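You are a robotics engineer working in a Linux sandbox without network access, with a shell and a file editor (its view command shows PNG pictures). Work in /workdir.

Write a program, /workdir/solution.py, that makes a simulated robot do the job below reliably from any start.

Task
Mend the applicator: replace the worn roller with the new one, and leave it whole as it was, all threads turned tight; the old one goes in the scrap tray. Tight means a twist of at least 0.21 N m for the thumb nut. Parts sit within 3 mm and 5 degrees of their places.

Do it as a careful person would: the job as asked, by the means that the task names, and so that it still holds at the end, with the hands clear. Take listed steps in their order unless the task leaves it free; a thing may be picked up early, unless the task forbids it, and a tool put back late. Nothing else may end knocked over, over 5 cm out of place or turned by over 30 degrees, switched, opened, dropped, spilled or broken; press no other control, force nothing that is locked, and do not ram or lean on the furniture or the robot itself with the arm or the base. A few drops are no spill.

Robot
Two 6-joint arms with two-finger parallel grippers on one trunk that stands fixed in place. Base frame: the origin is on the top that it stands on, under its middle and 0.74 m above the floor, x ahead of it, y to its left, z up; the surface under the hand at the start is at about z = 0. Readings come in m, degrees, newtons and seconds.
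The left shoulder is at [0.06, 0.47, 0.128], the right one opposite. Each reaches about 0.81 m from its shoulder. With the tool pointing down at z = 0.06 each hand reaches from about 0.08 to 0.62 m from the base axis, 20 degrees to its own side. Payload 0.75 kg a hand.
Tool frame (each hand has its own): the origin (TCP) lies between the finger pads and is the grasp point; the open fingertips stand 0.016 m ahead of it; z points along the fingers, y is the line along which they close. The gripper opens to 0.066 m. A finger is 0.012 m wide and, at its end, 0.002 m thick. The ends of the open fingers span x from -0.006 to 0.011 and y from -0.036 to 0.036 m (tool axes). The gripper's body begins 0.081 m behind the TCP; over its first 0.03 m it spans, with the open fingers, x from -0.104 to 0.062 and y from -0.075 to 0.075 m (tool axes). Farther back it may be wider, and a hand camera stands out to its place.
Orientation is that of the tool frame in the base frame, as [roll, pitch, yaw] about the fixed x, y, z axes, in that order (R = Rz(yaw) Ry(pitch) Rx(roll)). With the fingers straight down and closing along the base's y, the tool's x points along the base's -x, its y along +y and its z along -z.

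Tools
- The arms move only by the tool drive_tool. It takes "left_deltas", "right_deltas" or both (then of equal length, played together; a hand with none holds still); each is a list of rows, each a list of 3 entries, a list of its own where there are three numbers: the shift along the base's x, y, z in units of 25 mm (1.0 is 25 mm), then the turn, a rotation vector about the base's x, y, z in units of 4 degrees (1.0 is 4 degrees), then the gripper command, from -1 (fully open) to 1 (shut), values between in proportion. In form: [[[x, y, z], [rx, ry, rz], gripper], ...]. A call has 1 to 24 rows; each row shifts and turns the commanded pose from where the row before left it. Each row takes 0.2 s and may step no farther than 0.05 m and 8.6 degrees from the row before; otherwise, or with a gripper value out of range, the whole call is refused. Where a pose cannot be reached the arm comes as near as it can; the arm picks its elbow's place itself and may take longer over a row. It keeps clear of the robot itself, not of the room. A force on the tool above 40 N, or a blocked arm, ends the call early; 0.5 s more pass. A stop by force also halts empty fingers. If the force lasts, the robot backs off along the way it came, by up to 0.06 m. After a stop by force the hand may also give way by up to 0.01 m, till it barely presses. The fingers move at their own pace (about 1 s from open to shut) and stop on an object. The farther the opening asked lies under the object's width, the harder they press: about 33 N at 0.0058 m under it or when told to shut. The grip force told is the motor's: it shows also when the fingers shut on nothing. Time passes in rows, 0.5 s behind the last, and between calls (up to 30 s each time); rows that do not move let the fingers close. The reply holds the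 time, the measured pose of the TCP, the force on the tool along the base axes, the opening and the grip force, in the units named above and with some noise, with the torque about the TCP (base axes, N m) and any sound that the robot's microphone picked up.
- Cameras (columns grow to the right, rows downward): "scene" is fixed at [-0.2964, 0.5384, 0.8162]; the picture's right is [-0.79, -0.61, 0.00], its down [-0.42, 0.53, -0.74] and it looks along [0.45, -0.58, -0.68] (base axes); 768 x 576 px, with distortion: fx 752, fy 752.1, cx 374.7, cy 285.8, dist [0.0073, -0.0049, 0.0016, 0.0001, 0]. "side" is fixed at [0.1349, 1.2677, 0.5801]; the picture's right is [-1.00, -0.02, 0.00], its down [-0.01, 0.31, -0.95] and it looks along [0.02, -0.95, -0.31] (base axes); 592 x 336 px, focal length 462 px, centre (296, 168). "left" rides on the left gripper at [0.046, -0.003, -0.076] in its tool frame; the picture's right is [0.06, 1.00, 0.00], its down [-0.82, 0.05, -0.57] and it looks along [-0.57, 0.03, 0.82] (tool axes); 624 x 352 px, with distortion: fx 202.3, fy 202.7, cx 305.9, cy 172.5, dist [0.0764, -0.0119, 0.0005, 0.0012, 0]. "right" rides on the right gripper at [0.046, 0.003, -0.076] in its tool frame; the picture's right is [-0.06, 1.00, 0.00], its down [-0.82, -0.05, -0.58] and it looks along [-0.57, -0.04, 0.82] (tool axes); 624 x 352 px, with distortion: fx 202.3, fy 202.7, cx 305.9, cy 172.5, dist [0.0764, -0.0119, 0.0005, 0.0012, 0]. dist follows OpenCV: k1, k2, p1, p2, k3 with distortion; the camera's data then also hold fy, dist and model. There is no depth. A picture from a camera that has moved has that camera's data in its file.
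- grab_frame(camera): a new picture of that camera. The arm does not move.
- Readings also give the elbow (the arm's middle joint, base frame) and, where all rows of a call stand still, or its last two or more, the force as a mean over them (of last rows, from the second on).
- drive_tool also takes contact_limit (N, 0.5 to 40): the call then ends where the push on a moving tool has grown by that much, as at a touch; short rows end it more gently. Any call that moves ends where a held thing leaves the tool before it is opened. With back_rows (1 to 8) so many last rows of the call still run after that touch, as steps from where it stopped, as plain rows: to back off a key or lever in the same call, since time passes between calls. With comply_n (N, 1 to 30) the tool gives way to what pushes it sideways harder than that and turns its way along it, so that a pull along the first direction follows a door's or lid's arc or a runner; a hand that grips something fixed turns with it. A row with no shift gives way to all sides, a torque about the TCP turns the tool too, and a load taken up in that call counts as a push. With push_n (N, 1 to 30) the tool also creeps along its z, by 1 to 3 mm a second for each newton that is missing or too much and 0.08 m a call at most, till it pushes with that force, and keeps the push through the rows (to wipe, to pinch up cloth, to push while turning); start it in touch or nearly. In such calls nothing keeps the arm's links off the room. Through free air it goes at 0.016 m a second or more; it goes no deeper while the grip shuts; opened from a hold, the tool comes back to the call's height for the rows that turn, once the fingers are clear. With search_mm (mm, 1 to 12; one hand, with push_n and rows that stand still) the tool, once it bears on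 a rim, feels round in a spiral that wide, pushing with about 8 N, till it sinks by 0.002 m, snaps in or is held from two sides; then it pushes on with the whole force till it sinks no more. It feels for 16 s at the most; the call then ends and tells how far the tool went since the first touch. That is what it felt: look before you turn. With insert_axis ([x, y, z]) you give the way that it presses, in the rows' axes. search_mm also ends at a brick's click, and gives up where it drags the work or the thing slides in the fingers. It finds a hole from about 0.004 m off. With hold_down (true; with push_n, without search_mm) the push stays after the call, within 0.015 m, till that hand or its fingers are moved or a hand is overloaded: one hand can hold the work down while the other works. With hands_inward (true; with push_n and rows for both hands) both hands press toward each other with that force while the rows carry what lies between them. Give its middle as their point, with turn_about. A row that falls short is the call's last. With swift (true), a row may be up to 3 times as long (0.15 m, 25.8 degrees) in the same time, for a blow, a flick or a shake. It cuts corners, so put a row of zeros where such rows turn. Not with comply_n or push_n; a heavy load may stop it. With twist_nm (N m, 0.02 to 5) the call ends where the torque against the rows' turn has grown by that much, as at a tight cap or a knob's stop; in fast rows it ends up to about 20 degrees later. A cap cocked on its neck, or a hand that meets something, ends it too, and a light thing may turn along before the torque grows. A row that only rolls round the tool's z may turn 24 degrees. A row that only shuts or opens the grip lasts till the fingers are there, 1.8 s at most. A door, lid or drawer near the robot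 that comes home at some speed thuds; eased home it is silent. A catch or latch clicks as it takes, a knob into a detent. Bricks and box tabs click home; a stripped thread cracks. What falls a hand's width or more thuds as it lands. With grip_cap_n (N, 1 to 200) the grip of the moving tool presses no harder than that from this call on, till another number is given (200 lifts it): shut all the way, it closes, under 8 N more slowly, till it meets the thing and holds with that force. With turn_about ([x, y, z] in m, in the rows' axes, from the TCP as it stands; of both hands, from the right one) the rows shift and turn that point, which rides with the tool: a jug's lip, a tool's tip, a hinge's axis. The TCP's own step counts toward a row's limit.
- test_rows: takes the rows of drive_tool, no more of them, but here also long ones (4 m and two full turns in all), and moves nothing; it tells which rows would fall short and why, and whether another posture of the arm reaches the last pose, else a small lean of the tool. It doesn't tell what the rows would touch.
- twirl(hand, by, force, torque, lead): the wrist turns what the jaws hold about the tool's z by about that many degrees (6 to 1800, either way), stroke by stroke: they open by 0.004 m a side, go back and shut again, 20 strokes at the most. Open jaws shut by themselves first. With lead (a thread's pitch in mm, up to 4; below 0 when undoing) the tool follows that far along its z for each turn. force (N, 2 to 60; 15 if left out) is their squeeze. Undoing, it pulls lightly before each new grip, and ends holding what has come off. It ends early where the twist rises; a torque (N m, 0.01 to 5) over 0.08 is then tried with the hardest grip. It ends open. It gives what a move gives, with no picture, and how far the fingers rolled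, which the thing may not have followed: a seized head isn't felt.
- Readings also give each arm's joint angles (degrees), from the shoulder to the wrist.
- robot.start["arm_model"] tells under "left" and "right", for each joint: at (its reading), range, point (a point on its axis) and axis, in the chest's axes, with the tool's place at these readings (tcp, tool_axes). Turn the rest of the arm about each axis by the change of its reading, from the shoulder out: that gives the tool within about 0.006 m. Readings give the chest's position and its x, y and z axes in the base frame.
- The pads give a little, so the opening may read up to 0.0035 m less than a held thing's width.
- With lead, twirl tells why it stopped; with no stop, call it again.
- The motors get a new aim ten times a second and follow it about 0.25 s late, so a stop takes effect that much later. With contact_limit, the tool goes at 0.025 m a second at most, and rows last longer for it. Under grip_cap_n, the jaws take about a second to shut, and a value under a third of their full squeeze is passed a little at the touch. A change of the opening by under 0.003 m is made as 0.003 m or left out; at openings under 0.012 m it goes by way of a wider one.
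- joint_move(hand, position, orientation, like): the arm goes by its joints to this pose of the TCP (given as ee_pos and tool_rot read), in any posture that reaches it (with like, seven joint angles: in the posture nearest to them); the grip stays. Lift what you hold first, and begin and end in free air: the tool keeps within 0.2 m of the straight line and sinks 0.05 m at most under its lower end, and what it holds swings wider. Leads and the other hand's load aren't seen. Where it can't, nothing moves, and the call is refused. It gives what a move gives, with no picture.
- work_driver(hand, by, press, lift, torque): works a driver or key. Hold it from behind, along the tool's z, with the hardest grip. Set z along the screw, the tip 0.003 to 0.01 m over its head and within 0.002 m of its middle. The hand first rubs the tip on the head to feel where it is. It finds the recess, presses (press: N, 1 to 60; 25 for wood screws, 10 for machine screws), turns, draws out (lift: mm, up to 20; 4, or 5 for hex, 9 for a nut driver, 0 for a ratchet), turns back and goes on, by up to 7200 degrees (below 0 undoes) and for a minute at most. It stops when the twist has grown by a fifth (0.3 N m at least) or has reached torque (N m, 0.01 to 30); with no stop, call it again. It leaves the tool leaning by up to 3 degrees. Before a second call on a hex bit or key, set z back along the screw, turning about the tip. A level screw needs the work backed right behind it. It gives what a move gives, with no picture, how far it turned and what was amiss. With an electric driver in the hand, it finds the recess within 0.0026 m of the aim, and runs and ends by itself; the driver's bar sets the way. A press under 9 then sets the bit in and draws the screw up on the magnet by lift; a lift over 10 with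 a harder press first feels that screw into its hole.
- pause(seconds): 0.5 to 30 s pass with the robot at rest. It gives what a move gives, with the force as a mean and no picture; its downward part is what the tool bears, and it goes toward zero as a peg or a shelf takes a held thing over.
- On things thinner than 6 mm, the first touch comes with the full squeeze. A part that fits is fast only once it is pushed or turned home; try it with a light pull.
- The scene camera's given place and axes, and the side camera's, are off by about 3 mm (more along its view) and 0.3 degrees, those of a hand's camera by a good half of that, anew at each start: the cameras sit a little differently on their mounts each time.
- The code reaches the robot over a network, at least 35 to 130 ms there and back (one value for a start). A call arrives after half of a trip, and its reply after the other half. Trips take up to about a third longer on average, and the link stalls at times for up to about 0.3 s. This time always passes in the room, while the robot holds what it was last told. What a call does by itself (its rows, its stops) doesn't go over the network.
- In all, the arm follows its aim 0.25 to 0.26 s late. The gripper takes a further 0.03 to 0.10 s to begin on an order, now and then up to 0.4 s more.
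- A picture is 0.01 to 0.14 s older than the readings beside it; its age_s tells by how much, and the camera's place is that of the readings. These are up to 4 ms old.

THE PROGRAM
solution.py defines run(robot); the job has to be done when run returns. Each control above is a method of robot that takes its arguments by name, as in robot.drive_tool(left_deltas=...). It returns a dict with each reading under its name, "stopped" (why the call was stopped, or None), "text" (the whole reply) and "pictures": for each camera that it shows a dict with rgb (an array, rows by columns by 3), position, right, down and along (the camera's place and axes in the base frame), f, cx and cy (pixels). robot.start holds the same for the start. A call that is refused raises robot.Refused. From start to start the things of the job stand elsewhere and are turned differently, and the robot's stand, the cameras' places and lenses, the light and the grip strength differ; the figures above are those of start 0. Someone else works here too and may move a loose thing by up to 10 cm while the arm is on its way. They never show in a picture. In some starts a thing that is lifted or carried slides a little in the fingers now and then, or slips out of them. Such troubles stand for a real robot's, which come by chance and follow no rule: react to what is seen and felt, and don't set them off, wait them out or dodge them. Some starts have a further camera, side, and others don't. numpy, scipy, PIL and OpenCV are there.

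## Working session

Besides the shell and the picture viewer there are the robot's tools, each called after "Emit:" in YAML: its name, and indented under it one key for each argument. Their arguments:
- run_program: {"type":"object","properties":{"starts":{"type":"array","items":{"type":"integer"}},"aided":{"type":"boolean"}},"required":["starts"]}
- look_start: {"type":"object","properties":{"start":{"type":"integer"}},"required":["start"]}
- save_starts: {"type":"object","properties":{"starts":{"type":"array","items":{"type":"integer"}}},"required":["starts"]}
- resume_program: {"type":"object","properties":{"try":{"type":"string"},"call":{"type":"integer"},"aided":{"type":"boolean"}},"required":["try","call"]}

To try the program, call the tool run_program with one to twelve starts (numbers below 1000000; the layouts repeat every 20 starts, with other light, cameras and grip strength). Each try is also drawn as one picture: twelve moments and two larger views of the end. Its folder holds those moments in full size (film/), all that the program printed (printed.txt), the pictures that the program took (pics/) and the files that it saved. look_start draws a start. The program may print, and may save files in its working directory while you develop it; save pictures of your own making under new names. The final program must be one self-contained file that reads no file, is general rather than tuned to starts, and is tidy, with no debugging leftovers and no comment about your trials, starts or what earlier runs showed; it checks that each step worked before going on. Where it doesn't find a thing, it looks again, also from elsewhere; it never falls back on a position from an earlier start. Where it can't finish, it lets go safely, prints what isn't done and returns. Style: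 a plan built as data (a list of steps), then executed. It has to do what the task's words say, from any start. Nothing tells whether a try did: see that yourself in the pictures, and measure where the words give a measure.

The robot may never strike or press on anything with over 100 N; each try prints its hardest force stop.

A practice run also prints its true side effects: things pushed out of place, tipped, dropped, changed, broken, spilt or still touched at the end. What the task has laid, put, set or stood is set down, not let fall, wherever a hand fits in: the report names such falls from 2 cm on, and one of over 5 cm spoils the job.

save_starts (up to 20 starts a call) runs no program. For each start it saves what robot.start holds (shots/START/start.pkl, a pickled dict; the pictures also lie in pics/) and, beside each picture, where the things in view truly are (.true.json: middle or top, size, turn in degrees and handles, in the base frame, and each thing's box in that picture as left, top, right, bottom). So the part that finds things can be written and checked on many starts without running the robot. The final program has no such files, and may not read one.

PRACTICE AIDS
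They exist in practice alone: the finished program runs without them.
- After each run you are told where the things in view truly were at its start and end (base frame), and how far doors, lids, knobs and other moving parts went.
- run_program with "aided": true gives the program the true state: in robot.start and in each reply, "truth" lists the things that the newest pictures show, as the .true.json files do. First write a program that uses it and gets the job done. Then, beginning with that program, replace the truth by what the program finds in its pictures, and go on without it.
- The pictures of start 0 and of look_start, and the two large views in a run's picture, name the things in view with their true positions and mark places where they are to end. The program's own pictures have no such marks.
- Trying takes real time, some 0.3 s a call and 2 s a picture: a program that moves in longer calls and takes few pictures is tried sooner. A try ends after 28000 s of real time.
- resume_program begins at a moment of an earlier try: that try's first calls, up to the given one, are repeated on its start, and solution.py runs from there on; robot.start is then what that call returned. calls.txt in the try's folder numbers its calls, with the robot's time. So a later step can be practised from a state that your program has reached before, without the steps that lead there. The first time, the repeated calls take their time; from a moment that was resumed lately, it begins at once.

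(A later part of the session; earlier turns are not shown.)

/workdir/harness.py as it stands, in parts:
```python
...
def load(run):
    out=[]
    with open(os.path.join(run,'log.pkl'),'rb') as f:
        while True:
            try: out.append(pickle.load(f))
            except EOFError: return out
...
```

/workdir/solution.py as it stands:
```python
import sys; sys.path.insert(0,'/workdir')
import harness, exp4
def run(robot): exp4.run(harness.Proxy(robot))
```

View /workdir/start0/pics/000_scene.png

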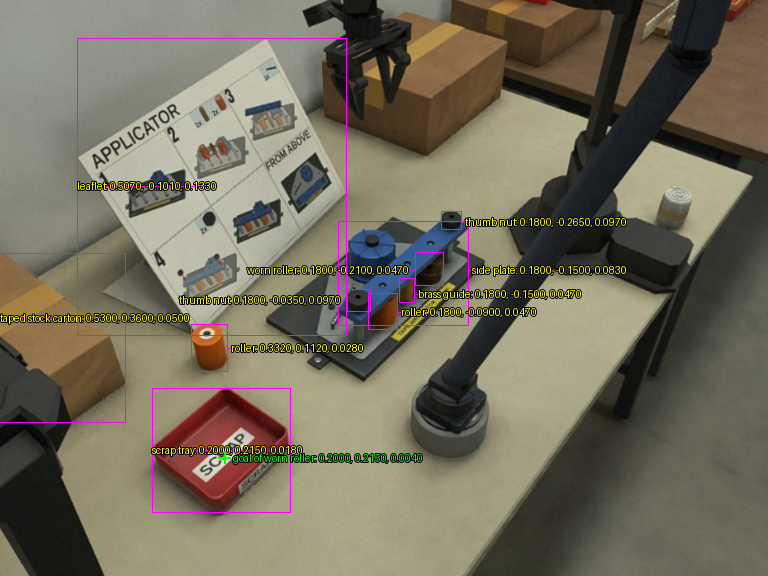

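```bash
cd /workdir && ls view runs runs/* | head -150; cat exp4.py | head -80; cat shots/0/pics/*scene.true.json | head -80
```

```text
runs:
002_start0
003_start0
004_start0
005_start0
005_start10
006_start0
007_start0
008_start0
009_start0

runs/002_start0:
calls.txt
film
film.png
log.pkl
pics
printed.txt
solution.py

runs/003_start0:
calls.txt
film
film.png
log.pkl
pics
printed.txt
solution.py

runs/004_start0:
calls.txt
film
film.png
log.pkl
pics
printed.txt
solution.py

runs/005_start0:
calls.txt
film
film.png
log.pkl
pics
printed.txt
solution.py

runs/005_start10:
calls.txt
film
film.png
log.pkl
pics
printed.txt
solution.py

runs/006_start0:
calls.txt
film
film.png
log.pkl
pics
printed.txt
solution.py

runs/007_start0:
calls.txt
film
film.png
log.pkl
pics
printed.txt
solution.py

runs/008_start0:
calls.txt
film
film.png
log.pkl
pics
printed.txt
solution.py

runs/009_start0:
calls.txt
film
film.png
log.pkl
pics
printed.txt
solution.py

view:
m.png
scene0.png
scene1.png
scene2.png
scene3.png
scene4.png
z0.png
z1.png
from lib import *
from harness import extra
def run(robot):
    H={s:Hand(robot,s) for s in ('left','right')}
    def test(h,goals):
        rows=[]; c=h.command
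        for G in goals:
            d=gap(G,c); c=G; rows.append([(d[:3]/.025).tolist(),(d[3:]/4).tolist(),-1])
        r=robot.test_rows(**{h.side+'_deltas':rows}); return r
    first=True
    for side,p in (('right',(0.072,-0.067)),('right',(0.086,0.009)),('left',(0.086,0.009)),('left',(0.067,0.078)),('right',(0.104,0.036)),('right',(0.02,-0.2)),('right',(0.25,0.06))):
        h=H[side]; q1=np.degrees(np.arctan2(p[1]-h.chain.points[0,1],p[0]-0.06))
        for lean in (0,15):
          for yaw in (q1+np.arange(-150,151,30) if p[0]>0.03 and p[0]<0.2 else [q1]):
            G=fingers_down((*p,0.047),yaw)
            away=unit(np.array([p[0],p[1],0]))
            G=shifted(G,np.r_[0,0,0,np.cross(UP,away)*lean])
            via=fingers_down((0.25,p[1],0.2),(yaw+0)/2)
            r=test(h,[via,pose((0.25,p[1],0.2),G[:3,:3]),raised(G,0.12),G])
            if first: print({k:v for k,v in r.items() if k not in('truth',)}); first=False
            print(side,p,'lean',lean,'yaw',round(yaw),r['text'][:330].replace('\n',' | '))
{"time_s": 0.0, "things": [{"name": "side plate", "centre": [0.18, -0.15, 0.083], "size": [0.27, 0.04, 0.01], "yaw": -90.0, "tilt": 0, "foot_top_z": [0.078, 0.088], "box": [338, 221, 468, 325]}, {"name": "roller", "centre": [0.18, -0.09, 0.047], "size": [0.042, 0.042, 0.056], "yaw": -90.0, "tilt": 0, "foot_top_z": [0.019, 0.075], "box": [368, 293, 397, 329]}, {"name": "brass guide", "centre": [0.18, -0.15, 0.047], "size": [0.021, 0.021, 0.056], "yaw": -90.0, "tilt": 0, "foot_top_z": [0.019, 0.075], "box": [399, 278, 414, 302]}, {"name": "roller", "centre": [0.332, 0.112, 0.028], "size": [0.042, 0.042, 0.056], "yaw": 179.0, "tilt": 0, "foot_top_z": [0.0, 0.056], "box": [191, 324, 227, 371]}, {"name": "thumb nut", "centre": [0.18, -0.035, 0.097], "size": [0.031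, 0.031, 0.018], "yaw": -90.0, "tilt": 0, "foot_top_z": [0.088, 0.106], "box": [347, 289, 370, 311]}, {"name": "thumb nut", "centre": [0.18, -0.265, 0.097], "size": [0.031, 0.031, 0.018], "yaw": -90.0, "tilt": 0, "foot_top_z": [0.088, 0.106], "box": [441, 211, 461, 229]}, {"name": "worn roller", "centre": [0.18, -0.21, 0.047], "size": [0.042, 0.042, 0.056], "yaw": -90.0, "tilt": 0, "foot_top_z": [0.019, 0.075], "box": [415, 252, 443, 285]}, {"name": "scrap tray", "top": [0.2, 0.215, 0.004], "size": [0.12, 0.11], "yaw": -90.0}, {"name": "taped stock carton", "centre": [0.53, 0.36, 0.05], "size": [0.3, 0.26, 0.1], "yaw": -92.0, "tilt": 0, "foot_top_z": [0.0, 0.1], "box": [-22, 253, 125, 422]}, {"name": "leaflet", "centre": [0.507, -0.101, 0.133], "size": [0.42, 0.193, 0.265], "yaw": -82.0, "tilt": 0, "foot_top_z": [0.0, 0.265], "box": [77, 38, 346, 335]}, {"name": "scrap tray", "centre": [0.2, 0.215, 0.018], "size": [0.13, 0.12, 0.035], "yaw": -90.0, "tilt": 0, "foot_top_z": [0.0, 0.035], "box": [152, 388, 290, 512]}]}
```

```bash
cd /workdir && head -c 5000 runs/009_start0/printed.txt; echo; echo ------; head -c 2500 runs/005_start10/printed.txt; cat geo0.py | head -60
```

```text
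{'stopped': None, 'text': 'every row is in reach', 'every row is in reach': '', 'pictures': {}}
right (0.072, -0.067) lean 0 yaw -62 every row is in reach
right (0.072, -0.067) lean 0 yaw -32 every row is in reach
right (0.072, -0.067) lean 0 yaw -2 every row is in reach
right (0.072, -0.067) lean 0 yaw 28 every row is in reach
right (0.072, -0.067) lean 0 yaw 58 every row is in reach
right (0.072, -0.067) lean 0 yaw 88 every row is in reach
right (0.072, -0.067) lean 0 yaw 118 every row is in reach
right (0.072, -0.067) lean 0 yaw 148 right hand would fall short: row 4 (row 4: the arm would meet the robot's body; short by 0.051 m and 0.0 degrees; no clear posture reaches the last pose from here; it does with the tool turned by [-3.0, 15.0, 0.0] degrees about the base axes)
right (0.072, -0.067) lean 0 yaw 178 every row is in reach
right (0.072, -0.067) lean 0 yaw 208 every row is in reach
right (0.072, -0.067) lean 0 yaw 238 every row is in reach
right (0.072, -0.067) lean 15 yaw -62 every row is in reach
right (0.072, -0.067) lean 15 yaw -32 every row is in reach
right (0.072, -0.067) lean 15 yaw -2 every row is in reach
right (0.072, -0.067) lean 15 yaw 28 every row is in reach
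right (0.072, -0.067) lean 15 yaw 58 every row is in reach
right (0.072, -0.067) lean 15 yaw 88 every row is in reach
right (0.072, -0.067) lean 15 yaw 118 every row is in reach
right (0.072, -0.067) lean 15 yaw 148 every row is in reach
right (0.072, -0.067) lean 15 yaw 178 every row is in reach
right (0.072, -0.067) lean 15 yaw 208 every row is in reach
right (0.072, -0.067) lean 15 yaw 238 right hand would fall short: row 2 (row 2: joint 6 at its end (1 is at the shoulder); short by 0.001 m and 5.0 degrees; another posture of the arm reaches the last pose)
right (0.086, 0.009) lean 0 yaw -63 right hand would fall short: row 4 (row 4: the arm would meet the robot's body; short by 0.011 m and 0.0 degrees; no clear posture reaches the last pose from here; it does with the tool turned by [-14.0, 27.0, 0.0] degrees about the base axes)
right (0.086, 0.009) lean 0 yaw -33 every row is in reach
right (0.086, 0.009) lean 0 yaw -3 every row is in reach
right (0.086, 0.009) lean 0 yaw 27 every row is in reach
right (0.086, 0.009) lean 0 yaw 57 every row is in reach
right (0.086, 0.009) lean 0 yaw 87 right hand would fall short: row 4 (row 4: the arm would meet the robot's body; short by 0.011 m and 0.0 degrees; no clear posture reaches the last pose from here; it does with the tool turned by [2.0, 30.0, 0.0] degrees about the base axes)
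right (0.086, 0.009) lean 0 yaw 117 right hand would fall short: row 4 (row 4: the arm would meet the robot's body; short by 0.016 m and 0.0 degrees; no clear posture reaches the last pose from here; it does with the tool turned by [-14.0, 27.0, 0.0] degrees about the base axes)
right (0.086, 0.009) lean 0 yaw 147 every row is in reach
right (0.086, 0.009) lean 0 yaw 177 right hand would fall short: row 4 (row 4: the arm would meet the robot's body; short by 0.062 m and 0.0 degrees; no clear posture reaches the last pose from here; it does with the tool turned by [-15.0, 1.0, 0.0] degrees about the base axes)
right (0.086, 0.009) lean 0 yaw 207 right hand would fall short: row 4 (row 4: the arm would meet the robot's body; short by 0.021 m and 0.0 degrees; no clear posture reaches the last pose from here; it does with the tool turned by [13.0, 7.0, 0.0] degrees about the base axes)
right (0.086, 0.009) lean 0 yaw 237 every row is in reach
right (0.086, 0.009) lean 15 yaw -63 every row is in reach
right (0.086, 0.009) lean 15 yaw -33 every row is in reach
right (0.086, 0.009) lean 15 yaw -3 every row is in reach
right (0.086, 0.009) lean 15 yaw 27 every row is in reach
right (0.086, 0.009) lean 15 yaw 57 every row is in reach
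right (0.086, 0.009) lean 15 yaw 87 every row is in reach
right (0.086, 0.009) lean 15 yaw 117 every row is in reach
right (0.086, 0.009) lean 15 yaw 147 every row is in reach
right (0.086, 0.009) lean 15 yaw 177 every row is in reach
right (0.086, 0.009) lean 15 yaw 207 every row is in reach
right (0.086, 0.009) lean 15 yaw 237 every row is in reach
left (0.086, 0.009) lean 0 yaw -237 left hand would fall short: row 4 (row 4: the arm would meet the robot's body; short by 0.014 m and 0.0 degrees; no clear posture reaches the last pose from here; it does with the tool turned by [-29.0, 6.0, 0.0] degrees about the base axes)
left (0.086, 0.009) lean 0 yaw -207 every row is in reach
left (0.086, 0.009) lean 0 yaw -177 left hand would fall short: row 4 (row 4: the arm would meet the robot's body; short by 0.06 m and 0.0 degrees; no clear posture reaches the last pose from here; it does with the tool turned by [-11.0, 10.0, 0.0] degrees about the base axes)
left (0.086, 0.009) lean 0 yaw -147 every row is in reach
left (0.086, 0.009) lean 0 yaw -117 left hand would fall short: row 4 (row 4: the arm would meet the robot's body; short by 0.004 m and 0.0 degrees; no clear posture reaches the 
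------
2 swing t 4.5 tool [ 130.9 -199.   215.1] tilt [-0.4 -1.3] q6 75.3 lag [-0.9 -1.   4.9  1.3 -0.4 -0. ] w 0.0661 F [0.9 3.5 2.2] T 0.0  
3 look 959 0.97 jump [ 2.26 -7.37 -1.42 -1.42  0.67  0.55]
every row is in reach
right hand would fall short: row 10, 11, 12, 13, 14, 15, 16, 17, 18, 19, 20, 21, 22 (row 10: joint 6 at its end (1 is at the shoulder); short by 0.002 m and 14.0 degrees; another posture of the arm reaches the last pose)
7 b t 8.5 tool [131.18 -35.59 126.41] tilt [ 0.  -0.6] q6 82.2 lag [-1.2  0.6  2.2  0.6  0.1 -0. ] w 0.0661 F [0.8 1.9 2. ] T 0.01  
8 look 769 0.95 jump [ 0.15 -0.07  0.14 -0.29  0.02 -0.15]
15 d t 14.8 tool [129.73 -36.46 106.53] tilt [-0.2 -0.6] q6 81.9 lag [-0.6  2.1  7.9  1.2 -0.1  0.1] w 0.0451 F [ 0.4 -0.9 -0.3] T 0.0  
16 turn t 17.6 tool [129.38 -34.84 106.92] tilt [-0.2 -0.2] q6 -97.5 lag [-0.4  0.6  8.2  0.9 -0.1  0.6] w 0.0297 F [ 0.9  5.1 -1.7] T -0.02  
17 back t 20.3 tool [129.25 -35.65 106.61] tilt [-0.2 -0.4] q6 81.9 lag [-0.1  1.3  8.4  1.  -0.1  0. ] w 0.0445 F [1.  0.6 0. ] T 0.0  
18 turn t 23.1 tool [129.98 -34.84 107.22] tilt [-0.  -0.1] q6 -97.4 lag [-1.   0.6  8.5  0.8 -0.   0.7] w 0.0297 F [ 1.1  5.8 -3.2] T -0.07  
19 back t 25.8 tool [129.45 -36.26 107.23] tilt [-0.1 -0.6] q6 82.0 lag [-0.3  1.9  8.4  1.2 -0.   0.2] w 0.0445 F [-0.6  0.7 -0.2] T -0.03  
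from lib import *
import pickle
P0=dict(bx0=-0.047,bx1=0.139,by=0.158,bz=0.010,fz=0.016,fx0=-0.0255,fx1=0.1325,fy0=-0.14,fy1=0.14,fa=0.028,fb=-0.08,fc=0.02,fd=0.06,
  lx0=-0.046,lx1=-0.031,ly0=-0.075,ly1=0.075,hx=0.088,hy=-0.03,hr=0.038,hz=0.066,flr=0.045,flz=0.02,cr=0.012,cz=0.074,tx=0.021,tw=0.012,ty=0.182,tz=0.003,
  pw=0.02,pl=0.135,hole=0.0052,nr=0.015,nh=0.0045,rr=0.021)
def model(p):
    class P: pass
    P.__dict__; g=type('g',(),p)
    fixed=[block('board',0,g.bz,(g.bx0,g.bx1),(-g.by,g.by)),
      Solid('grey',g.bz,g.fz,corners=np.array([(g.fx0,g.fy0),(g.fa,g.fy0),(g.fx1,g.fb),(g.fx1,g.fc),(g.fd,g.fy1),(g.fx0,g.fy1)])),
      block('yellow',g.bz,g.bz+2e-4,(g.lx0,g.lx1),(g.ly0,g.ly1)),
      Solid('blue',g.fz,g.flz,(g.hx,g.hy),g.flr),Solid('blue',g.flz,g.hz,(g.hx,g.hy),g.hr),Solid('dark',g.hz,g.cz,(g.hx,g.hy),g.cr),
      block('board',0,g.tz,(g.tx-g.tw,g.tx+g.tw),(-g.ty,g.ty)),
      Solid('orange',0.019,0.075,(0,0.06),g.rr),Solid('brass',0.019,0.075,(0,0),0.0105,sharp=False),Solid('brown',0.019,0.075,(0,-0.06),0.021,sharp=False),
      Solid('steel',g.fz,0.078,(0,0.115),0.008,sharp=False),Solid('steel',g.fz,0.078,(0,-0.115),0.008,sharp=False),
      block('blue',0.078,0.088,(-g.pw,g.pw),(-g.pl,g.pl))]
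    fixed+=[mark('hole',0.088,(0,y),g.hole) for y in (-0.06,0,0.06)]
    for y in (-0.115,0.115): fixed+=[Solid('dark',0.088,0.106,(0,y),g.nr),mark('hole',0.106,(0,y),g.nh)]
    return fixed
def hidden_open():
    m=np.zeros((352,624),np.uint8)
    cv2.fillPoly(m,[np.array([(0,170),(100,165),(244,124),(251,148),(185,352),(0,352)]),np.array([(624,150),(540,148),(374,116),(368,142),(455,352),(624,352)])],1)
    return m
def draw(v,bodies,others=[],scale=2,reach=2):
    im=np.clip(v.rgb*170,0,255).astype(np.uint8)[...,::-1]
    im=cv2.resize(im,None,fx=scale,fy=scale,interpolation=cv2.INTER_CUBIC)
    pts,n,a,b=v.outline(bodies,others)
    if len(pts):
        px=v.pixels(pts); f,s=v.edges(px,n,a,b,reach)
        for p,q,w in zip(px,f,s):
            c=(0,255,0) if w>0.08 and np.linalg.norm(p-q)<1 else (0,0,255)
            cv2.circle(im,tuple(np.rint(((p+0.5)*scale-0.5)*16).astype(int)),12,c,-1,cv2.LINE_AA,4)
    return im
if __name__=='__main__':
    from mont import mont
    import time
    log=pickle.load(open('runs/002_start0/log.pkl','rb'))
    ims=[]
    for r in log[:8]:
        pic=r['pictures']['right']; v=View(pic,stated_pose(pic),hidden_open())
        b=[Body(model(P0),pose((0.18,-0.15,0)))]
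        c0=v.camera; t=time.time()
        f=v.fit(b,[],pose(c0[:3,3]+[0,0,-0.03]),[.008]*3+[3.5]*3,by_camera=True)
        print(f.edges,round(f.share,2),np.round(f.doubt*[1e3,1e3,1e3,1,1,1],2),np.round((v.camera[:3,3]-c0[:3,3])*1e3,1),np.round(turn_vector(v.camera[:3,:3]@c0[:3,:3].T),2),round(time.time()-t,2))
        ims.append(draw(v,b)[:560,150:1100])
    mont(ims[:6],'view/m.png',2,0.85)
```

```bash
cd /workdir && python3 - <<'E'
import pickle
from harness import load
L=load('runs/008_start0')
print(len(L))
import collections
print(collections.Counter(n for n,k,r in L))
seen=set()
for i,(n,k,r) in enumerate(L):
    if isinstance(r,dict) and r.get('stopped') and r['stopped'][:25] not in seen:
        seen.add(r['stopped'][:25]); print(i,n,r['stopped'])
r=L[5][2]; print(r.keys()); print(r['text'])
print(L[0][2].keys())
print([ (i,n,list(r['pictures'])) for i,(n,k,r) in enumerate(L) if isinstance(r,dict) and r.get('pictures')][:20])
E
ls runs/*/pics | head -80
```

```text
154
Counter({'drive_tool': 135, 'grab_frame': 16, 'joint_move': 2, 'start': 1})
102 drive_tool stopped in row 15 (right hand): the torque grew by the amount asked; the commanded pose is now the measured one
152 drive_tool stopped in row 1 (right hand): the force on the tool passed its limit at 43 N (the readings are from after the stop); the commanded pose is now the measured one
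dict_keys(['stopped', 'text', 'clock', 'left_ee_pos', 'left_tool_rot', 'left_force', 'left_wrist_torque', 'left_width', 'left_grip_force', 'left_joint angles', 'left_elbow', 'right_ee_pos', 'right_tool_rot', 'right_force', 'right_wrist_torque', 'right_width', 'right_grip_force', 'right_joint angles', 'right_elbow', "right joints allow a turn about the tool's z of", 'chest position', 'chest axes', 'truth', 'pictures'])
clock: 7.8
left_ee_pos: [0.2522, 0.3298, 0.2763]
left_tool_rot: [179.7, -0.6, 180.0]
left_force: [2.1, -1.0, 1.0]
left_wrist_torque: [-0.06, -0.08, 0.0]
left_width: 0.0659
left_grip_force: 0.0
left_joint angles: [36.1, -21.8, 0.0, 102.7, 0.1, 99.8, 36.0]
left_elbow: [0.015, 0.5029, 0.4292]
right_ee_pos: [0.1853, -0.2606, 0.1298]
right_tool_rot: [176.3, 0.1, 78.0]
right_force: [-1.0, 0.8, 1.8]
right_wrist_torque: [-0.1, 0.05, 0.01]
right_width: 0.0659
right_grip_force: 0.0
right_joint angles: [62.0, -19.1, 0.0, 128.9, -3.8, 69.2, 165.3]
right_elbow: [0.04, -0.5069, 0.4309]
right joints allow a turn about the tool's z of: [10.0, -340.0]
chest position: [-0.0, -0.0, 0.128]
chest axes: [[1.0, 0.0, 0.0], [0.0, 1.0, 0.0], [0.0, 0.0, 1.0]]
dict_keys(['stopped', 'text', 'clock', 'left_ee_pos', 'left_tool_rot', 'left_force', 'left_wrist_torque', 'left_width', 'left_grip_force', 'left_joint angles', 'left_elbow', 'right_ee_pos', 'right_tool_rot', 'right_force', 'right_wrist_torque', 'right_width', 'right_grip_force', 'right_joint angles', 'right_elbow', 'chest position', 'chest axes', 'truth', 'pictures', 'arm_model'])
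[(0, 'start', ['scene', 'right', 'left', 'side']), (3, 'grab_frame', ['right']), (6, 'grab_frame', ['right']), (30, 'grab_frame', ['right']), (32, 'grab_frame', ['right']), (76, 'grab_frame', ['right']), (83, 'grab_frame', ['right']), (85, 'grab_frame', ['right']), (87, 'grab_frame', ['right']), (89, 'grab_frame', ['right']), (103, 'grab_frame', ['right']), (113, 'grab_frame', ['right']), (122, 'grab_frame', ['right']), (131, 'grab_frame', ['right']), (140, 'grab_frame', ['right']), (149, 'grab_frame', ['right']), (153, 'grab_frame', ['right'])]
runs/002_start0/pics:
000_left.json
000_left.png
000_right.json
000_right.png
000_scene.json
000_scene.png
000_side.json
000_side.png
003_right.json
003_right.png
032_right.json
032_right.png
034_right.json
034_right.png
037_right.json
037_right.png
039_right.json
039_right.png
042_right.json
042_right.png
044_right.json
044_right.png
047_right.json
047_right.png
048_scene.json
048_scene.png

runs/003_start0/pics:
000_left.json
000_left.png
000_right.json
000_right.png
000_scene.json
000_scene.png
000_side.json
000_side.png
003_right.json
003_right.png
006_right.json
006_right.png
008_right.json
008_right.png
010_right.json
010_right.png
012_right.json
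012_right.png
015_right.json
015_right.png
017_right.json
017_right.png
020_right.json
020_right.png
023_right.json
023_right.png
033_right.json
033_right.png
042_right.json
042_right.png
043_scene.json
043_scene.png
045_right.json
045_right.png

runs/004_start0/pics:
000_left.json
000_left.png
000_right.json
000_right.png
000_scene.json
000_scene.png
000_side.json
000_side.png
003_right.json
003_right.png
006_right.json
006_right.png
015_right.json
015_right.png
018_right.json
```

```bash
cd /workdir && cat runs/005_start10/solution.py | head -70; echo -----; cat exp3.py; cat runs/008_start0/printed.txt | cut -c1-170 | head -130
```

```text
import sys; sys.path.insert(0,'/workdir')
import harness, exp1
def run(robot): exp1.run(harness.Proxy(robot))
-----
from lib import *
import exp1, exp2, harness, io, contextlib
from exp1 import mm, world
from harness import extra
def restore(robot,mod):
    hands={}
    oi=Hand.__init__
    def init(s,r,side): oi(s,r,side); hands[side]=s
    Hand.__init__=init
    with contextlib.redirect_stdout(io.StringIO()): mod.run(robot)
    Hand.__init__=oi
    return hands['right'],hands['left']
def run(robot):
    h,L=restore(robot,exp2); X=0.18; W=pose((X,-0.15,0)); B=world(W)
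    def st(tag): print(robot.n,tag,'t',robot.last.get('clock'),'tool',mm(h.tool[:3,3]),'tilt',np.round(h.tool[:2,2]*57.3,1),'q6',h.angles[5],'lag',mm(gap(h.command,h.reading)).round(1),'w',h.width,'F',h.force,'T',h.torque[2],h.stopped or '',extra(robot.last).split('right joints allow')[0])
    def look(names):
        v=h.view(); t0=h.tool
        f=h.sight(v,[B[n] for n in names],[B[n] for n in B if n not in names])
        print(robot.n,'look',f.edges,round(f.share,2),'jump',mm(gap(h.tool,t0))); return v
    def roll(angle,rise,grip,step=23.9,first=1,**o):
        h.grip=grip; n=int(np.ceil(abs(angle)/step)); ax=-h.command[:3,2]
        h.drive([np.zeros(6)]*first+[np.r_[0,0,rise,ax*angle]/n]*n,**o)
    y=-0.265
    h.shift(np.r_[0,0,-0.006,0,0,0]); st('down')
    for k in range(8):
        roll(h.angles[5]+165,0,-0.35); st('back')
        if k<4: roll(-330,-0.0011,1); st('turn'); continue
        roll(-330,-0.0008,1,step=15,twist_nm=0.12); st('slow')
        if h.stopped: break
    look(['frame','plate']); robot.tell('nut')
    h.drive([np.zeros(6)]*3); st('rest')
    if h.angles[5]>60: roll(h.angles[5]+100,0,-0.35); st('back'); h.set_grip(1)
    for k in range(45):
        roll(-2 if k<25 else -5,0,1,first=0); st('step')
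        if abs(h.torque[2])>2.5 or h.angles[5]>170 or 'crack' in h.text: break
        if k%8==7: h.view(); robot.tell('nut')
    look(['frame','plate']); robot.tell('nut')
90 down t 136.3 tool [ 180.06 -264.11  114.51] tilt [-0.5  0. ] q6 164.4 lag [ 0.  -1.1  2.1  0.1  0.3  0.2] w 0.0281 F [ 1.6  4.5 -1.3] T -0.02  
91 back t 140.1 tool [ 181.5  -266.89  113.82] tilt [-0.4 -1.1] q6 -164.2 lag [-1.5  1.8  3.1  1.   0.2  1.1] w 0.0443 F [1.3 2.8 0.6] T -0.04  
92 turn t 144.2 tool [ 180.15 -265.88  112.39] tilt [-0.8 -0.1] q6 164.4 lag [-0.1  0.8  3.2  0.2 -0.   0.2] w 0.0274 F [-0.2  0.6  5.5] T 0.01  
93 back t 148.0 tool [ 182.18 -265.87  111.16] tilt [-0.4 -1. ] q6 -163.8 lag [-2.1  0.8  4.7  0.9  0.2  1. ] w 0.0446 F [ 1.1  3.6 -0.4] T 0.03  
94 turn t 152.2 tool [ 180.77 -263.22  110.38] tilt [-0.7  0.4] q6 164.9 lag [-0.6 -1.9  4.1 -0.2  0.   0. ] w 0.0277 F [ 3.4  6.6 -0.9] T -0.02  
95 back t 156.1 tool [ 181.61 -265.42  110.35] tilt [-0.4 -0.9] q6 -163.6 lag [-1.5  0.3  4.4  0.9  0.3  0.9] w 0.0446 F [0.7 3.5 0.4] T 0.01  
96 turn t 159.9 tool [ 180.47 -264.63  109.18] tilt [-0.8  0.1] q6 165.5 lag [-0.3 -0.5  4.2  0.1 -0.   0.4] w 0.0295 F [0.9 2.9 1.5] T 0.01  
97 back t 163.7 tool [ 182.33 -265.81  109.93] tilt [-0.3 -1. ] q6 -164.0 lag [-2.2  0.7  3.7  0.9  0.4  1.1] w 0.0443 F [1.9 3.  0.2] T 0.01  
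98 turn t 167.8 tool [ 180.4  -263.02  108.6 ] tilt [-0.9  0.1] q6 164.6 lag [-0.2 -2.1  3.7  0.  -0.1  0. ] w 0.0281 F [0.2 3.1 0.2] T -0.01  
99 back t 171.7 tool [ 181.44 -265.4   108.87] tilt [-0.4 -0.8] q6 -163.6 lag [-1.3  0.3  3.7  0.8  0.2  1.1] w 0.0443 F [2.3 2.9 1.2] T 0.0  
100 slow t 178.6 tool [ 180.28 -265.09  107.71] tilt [-0.9 -0. ] q6 165.2 lag [-0.1  0.   3.8  0.1 -0.1  0.3] w 0.0274 F [-0.2  2.7  1.9] T -0.03  
101 back t 182.5 tool [ 181.55 -266.53  108.43] tilt [-0.2 -0.9] q6 -163.6 lag [-1.4  1.4  3.3  0.8  0.4  1.2] w 0.0446 F [2.7 3.2 0.1] T -0.03  
102 slow t 186.9 tool [ 180.53 -264.78  107.98] tilt [-2.4 -0.2] q6 35.1 lag [0. 0. 0. 0. 0. 0.] w 0.0292 F [0.1 1.8 0.6] T -0.13 stopped in row 15 (right hand): the torq
103 look 514 0.96 jump [ 0.12 -0.14 -0.17 -0.06 -0.05  0.09]
   truth [('thumb nut', [0.18, -0.035, 0.097], -90.0, 0), ('thumb nut', [0.18, -0.265, 0.097], 33.0, 0)]
104 rest t 188.6 tool [ 180.65 -264.92  107.81] tilt [-2.3 -0.3] q6 34.8 lag [ 0.   0.   0.   0.   0.  -0.2] w 0.0292 F [-1.   0.5 -0.9] T -0.13  right_mean force: [-0.46
105 step t 189.4 tool [ 180.55 -264.93  107.81] tilt [-2.2 -0.3] q6 35.0 lag [ 0.1  0.   0.   0.1  0.1 -2.1] w 0.0292 F [-0.4 -1.6 -0.9] T 0.13  
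106 step t 190.2 tool [ 180.55 -264.94  107.79] tilt [-2.2 -0.4] q6 36.1 lag [ 0.1  0.   0.   0.2  0.1 -3.1] w 0.0292 F [-0.2  0.   0.2] T 0.22  
107 step t 191.1 tool [ 180.65 -264.92  107.8 ] tilt [-2.3 -0.3] q6 38.1 lag [ 0.   0.   0.   0.1 -0.  -3.1] w 0.0292 F [-0.3 -1.  -0.7] T 0.21  
108 step t 191.9 tool [ 179.93 -265.    107.8 ] tilt [-2.3 -0.4] q6 41.0 lag [ 0.7  0.1  0.   0.2 -0.  -2.2] w 0.0284 F [0.5 0.3 1.7] T 0.08  
109 step t 192.7 tool [ 179.62 -265.06  107.77] tilt [-2.2 -0.5] q6 43.1 lag [ 1.   0.1  0.   0.2  0.1 -2.4] w 0.0281 F [0.1 0.3 3.6] T 0.11  
110 step t 193.6 tool [ 179.63 -265.02  107.78] tilt [-2.2 -0.4] q6 45.4 lag [ 1.   0.1  0.   0.2  0.1 -2. ] w 0.0277 F [1.4 0.7 2.4] T 0.07  
111 step t 194.4 tool [ 179.92 -264.93  107.76] tilt [-2.2 -0.4] q6 46.6 lag [ 0.7  0.   0.   0.2  0.1 -2.9] w 0.0277 F [1.9 0.7 3.4] T 0.15  
112 step t 195.2 tool [ 180.02 -265.01  107.66] tilt [-2.2 -0.4] q6 48.2 lag [ 0.6  0.1  0.1  0.3  0.1 -3.2] w 0.0277 F [-1.2 -2.3 -0.5] T 0.25  
   truth [('thumb nut', [0.18, -0.035, 0.097], -90.0, 0), ('thumb nut', [0.18, -0.265, 0.097], 30.0, 0)]
114 step t 196.2 tool [ 180.12 -264.99  107.65] tilt [-2.1 -0.4] q6 49.7 lag [ 0.5  0.1  0.1  0.2  0.1 -3.6] w 0.0274 F [-0.9 -0.1  1.5] T 0.24  
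115 step t 197.0 tool [ 180.12 -264.97  107.67] tilt [-2.2 -0.4] q6 51.5 lag [ 0.5  0.1  0.1  0.3  0.1 -3.8] w 0.0274 F [ 0.4  0.6 -0.9] T 0.31  
116 step t 197.9 tool [ 180.12 -264.95  107.71] tilt [-1.9 -0.5] q6 53.9 lag [ 0.5  0.   0.   0.4  0.3 -3.8] w 0.0274 F [ 0.4 -1.4  0.6] T 0.34  
117 step t 198.7 tool [ 180.12 -265.02  107.7 ] tilt [-1.9 -0.5] q6 55.7 lag [ 0.5  0.1  0.   0.3  0.3 -3.9] w 0.0274 F [-0.8 -2.7 -0.1] T 0.44  
118 step t 199.5 tool [ 180.22 -265.01  107.6 ] tilt [-2.  -0.5] q6 57.3 lag [ 0.4  0.1  0.1  0.4  0.2 -4.3] w 0.0274 F [-0.8 -3.5  0.1] T 0.39  
119 step t 200.4 tool [ 180.22 -265.    107.6 ] tilt [-1.9 -0.6] q6 59.1 lag [ 0.4  0.1  0.1  0.4  0.3 -4.5] w 0.0274 F [ 2.1 -0.4  1. ] T 0.43  
120 step t 201.2 tool [ 180.22 -264.99  107.69] tilt [-2.  -0.5] q6 61.1 lag [ 0.4  0.1  0.   0.4  0.2 -4.6] w 0.0274 F [2.4 1.5 0.8] T 0.45  
121 step t 202.0 tool [ 180.22 -265.09  107.67] tilt [-1.9 -0.6] q6 62.9 lag [ 0.4  0.2  0.   0.5  0.3 -4.8] w 0.0274 F [ 1.8  0.7 -0.1] T 0.48  
   truth [('thumb nut', [0.18, -0.035, 0.097], -90.0, 0), ('thumb nut', [0.18, -0.265, 0.097], 19.0, 0)]
123 step t 203.0 tool [ 180.11 -265.06  107.7 ] tilt [-1.9 -0.6] q6 64.6 lag [ 0.5  0.2  0.   0.5  0.2 -5.1] w 0.0274 F [ 0.6 -0.4 -0.9] T 0.59  
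124 step t 203.8 tool [ 180.11 -265.08  107.67] tilt [-2.  -0.6] q6 66.3 lag [ 0.5  0.2  0.   0.5  0.2 -5.4] w 0.0274 F [1.9 1.9 2.1] T 0.55  
125 step t 204.7 tool [ 180.12 -265.17  107.67] tilt [-1.9 -0.6] q6 68.1 lag [ 0.5  0.3  0.   0.6  0.3 -5.6] w 0.0277 F [ 0.3 -0.8  1.9] T 0.59  
126 step t 205.5 tool [ 180.12 -265.16  107.67] tilt [-1.9 -0.6] q6 69.9 lag [ 0.5  0.3  0.   0.5  0.2 -5.8] w 0.0277 F [1.5 1.2 2.5] T 0.6  
127 step t 206.3 tool [ 180.24 -265.17  107.64] tilt [-1.9 -0.6] q6 71.8 lag [ 0.4  0.3  0.   0.6  0.3 -6. ] w 0.0277 F [ 0.5 -1.6  5.5] T 0.67  
128 step t 207.2 tool [ 180.03 -265.15  107.64] tilt [-1.8 -0.6] q6 73.5 lag [ 0.6  0.3  0.   0.6  0.4 -6.3] w 0.0277 F [-0.7 -3.5  1.4] T 0.75  
129 step t 208.0 tool [ 179.93 -265.06  107.64] tilt [-1.7 -0.7] q6 75.4 lag [ 0.7  0.2  0.   0.7  0.4 -6.5] w 0.0277 F [-1.3 -3.2  1.2] T 0.76  
130 step t 208.8 tool [ 179.53 -264.99  107.63] tilt [-1.8 -0.8] q6 78.2 lag [ 1.1  0.1  0.   0.7  0.3 -5.9] w 0.0281 F [-0.5 -2.4  3.8] T 0.68  
   truth [('thumb nut', [0.18, -0.035, 0.097], -90.0, 0), ('thumb nut', [0.18, -0.265, 0.097], 9.0, 0)]
132 step t 209.8 tool [ 179.43 -264.98  107.62] tilt [-1.7 -0.8] q6 80.1 lag [ 1.2  0.1  0.   0.7  0.4 -6.1] w 0.0281 F [0.2 0.3 0.2] T 0.67  
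133 step t 210.6 tool [ 178.55 -264.28  107.82] tilt [-1.9 -0.7] q6 85.3 lag [ 2.1 -0.6 -0.2  0.7  0.2 -6. ] w 0.0288 F [-2.4 -1.1  1.3] T 0.62  
134 step t 211.4 tool [ 177.08 -263.64  107.56] tilt [-2.  -0.7] q6 90.8 lag [ 3.6 -1.2  0.1  0.6  0.1 -5.6] w 0.0292 F [-2.6  0.8  0. ] T 0.53  
135 step t 212.3 tool [ 176.44 -262.49  107.54] tilt [-2.  -0.4] q6 96.8 lag [ 4.3 -2.4  0.1  0.3  0.1 -4.8] w 0.0288 F [-1.1  3.6 -0.4] T 0.4  
136 step t 213.1 tool [ 175.79 -260.37  107.83] tilt [-2.2 -0.2] q6 103.0 lag [ 5.  -4.4 -0.1  0.  -0.2 -3.5] w 0.0277 F [-2.3  5.5 -0.3] T 0.21  
137 step t 213.9 tool [ 175.32 -259.59  107.84] tilt [-2.3 -0.3] q6 107.0 lag [ 5.5 -5.2 -0.1  0.2 -0.2 -4.5] w 0.027 F [-2.6  7.3 -0.2] T 0.35  
138 step t 214.8 tool [ 175.28 -258.3   107.92] tilt [-2.3 -0. ] q6 111.5 lag [ 5.6 -6.5 -0.2 -0.1 -0.2 -5.2] w 0.0266 F [-0.2  8.4 -0.1] T 0.41  
139 step t 215.6 tool [ 175.03 -257.42  107.91] tilt [-2.1  0.1] q6 115.7 lag [ 5.9 -7.4 -0.2 -0.2 -0.1 -6.1] w 0.0266 F [ 1.5 13.7 -5.9] T 0.52  
   truth [('thumb nut', [0.18, -0.035, 0.097], -90.0, 0), ('thumb nut', [0.18, -0.265, 0.097], 7.0, 0)]
141 step t 216.6 tool [ 174.7  -256.27  107.77] tilt [-2.1  0.3] q6 120.9 lag [ 6.3 -8.6 -0.1 -0.4 -0.1 -6.1] w 0.0263 F [-1.4 12.1 -2.2] T 0.54  
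142 step t 217.4 tool [ 175.79 -254.44  107.67] tilt [-2.   0.5] q6 128.9 lag [  5.3 -10.4   0.   -0.7   0.   -3. ] w 0.0245 F [ 1.5 17.6 -7.7] T 0.05  
143 step t 218.2 tool [ 176.48 -253.25  108.13] tilt [-1.7  0.8] q6 133.4 lag [  4.7 -11.6  -0.5  -1.1   0.2  -3.5] w 0.023 F [ 2.  18.5 -4.1] T 0.11  
144 step t 219.1 tool [ 177.44 -251.87  108.01] tilt [-1.7  0.9] q6 138.0 lag [  3.8 -13.   -0.4  -1.1   0.3  -3.8] w 0.022 F [  5.5  21.6 -10.4] T 0.23  
145 step t 220.1 tool [ 177.8  -251.18  108.1 ] tilt [-1.7  1. ] q6 142.4 lag [  3.5 -13.7  -0.5  -1.2   0.3  -4.4] w 0.0209 F [  5.6  22.1 -11.9] T 0.25  
146 step t 220.9 tool [ 178.43 -250.6   108.97] tilt [-1.6  1. ] q6 146.4 lag [  2.9 -14.3  -1.4  -1.2   0.4  -5.4] w 0.0205 F [  7.3  23.  -11.6] T 0.4  
147 step t 221.8 tool [ 181.06 -248.49  110.32] tilt [-1.1  1.6] q6 154.4 lag [  0.4 -16.4  -2.8  -1.9   0.8  -2.3] w 0.0166 F [ 11.5  28.  -15.5] T -0.1  
148 step t 222.6 tool [ 182.6  -247.68  111.1 ] tilt [-1.   1.8] q6 157.1 lag [ -1.1 -17.2  -3.6  -2.1   0.9  -4.4] w 0.0137 F [ 14.   30.9 -16.5] T 0.29  
   truth [('thumb nut', [0.18, -0.035, 0.097], -90.0, 0), ('thumb nut', [0.18, -0.265, 0.097], 7.0, 0)]
150 step t 223.6 tool [ 183.88 -247.29  111.35] tilt [-0.7  2.1] q6 162.5 lag [ -2.3 -17.6  -3.9  -2.4   1.1  -3.9] w 0.0119 F [15.5 30.1 -6.2] T 0.22  
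151 step t 224.4 tool [ 185.02 -246.99  111.24] tilt [-0.6  2.2] q6 166.9 lag [ -3.4 -17.9  -3.8  -2.4   1.2  -4.4] w 0.0108 F [ 14.4  32.  -10.7] T 0.28  
152 step t 225.5 tool [ 190.3  -247.91  112.38] tilt [0.1 2.3] q6 172.6 lag [0. 0. 0. 0. 0. 0.] w 0.0 F [-0.3 -1.8  0.2] T 0.01 stopped in row 1 (right hand): the force o
153 look 220 0.98 jump [-0.04  0.09  0.46 -0.03  0.02 -0.07]
   truth [('thumb nut', [0.18, -0.035, 0.097], -90.0, 0), ('thumb nut', [0.18, -0.265, 0.097], 7.0, 0)]
```

```bash
cd /workdir && python3 - <<'E'
import pickle,numpy as np
np.set_printoptions(suppress=True,precision=4,linewidth=160)
s=pickle.load(open('shots/0/start.pkl','rb'))
m=s['arm_model']['right']
for k,v in m.items(): print(k,v)
from harness import load
import cv2
L=load('runs/008_start0')
ims=[]
for i in (6,32,83,85):
    im=L[i][2]['pictures']['right']['rgb'][60:300,200:420,::-1]
    im=(255*(im/255.)**0.55).astype(np.uint8)
    ims.append(cv2.resize(im,None,fx=2.2,fy=2.2,interpolation=cv2.INTER_CUBIC))
cv2.imwrite('view/m.png',np.hstack(ims))
E
```

```text
at [38.51, -1.84, 0.0, 86.89, -0.11, 95.79, 38.27]
range [[-175.0, 175.0], [-104.0, 70.0], [0.0, 0.0], [2.0, 178.0], [-175.0, 175.0], [-105.0, 126.0], [-175.0, 175.0]]
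point [[0.06, -0.47, -0.048], [0.06, -0.47, 0.0], [0.06, -0.47, 0.0], [0.099, -0.4389, 0.3018], [0.255, -0.3149, 0.319], [0.3329, -0.2528, 0.3276], [0.3318, -0.254, 0.2229]]
axis [[0.0, 0.0, 1.0], [-0.6226, 0.7825, 0.0], [0.0, 0.0, 0.0], [-0.6226, 0.7825, 0.0], [0.7796, 0.6203, 0.0862], [-0.6225, 0.7826, -0.002], [-0.0104, -0.0108, -0.9999]]
slides [False, False, False, False, False, False, False]
tcp [0.3309, -0.255, 0.1279]
tool_axes [[-0.9999, -0.003, 0.0096], [-0.0031, 0.9999, -0.0108], [-0.0096, -0.0108, -0.9999]]
```

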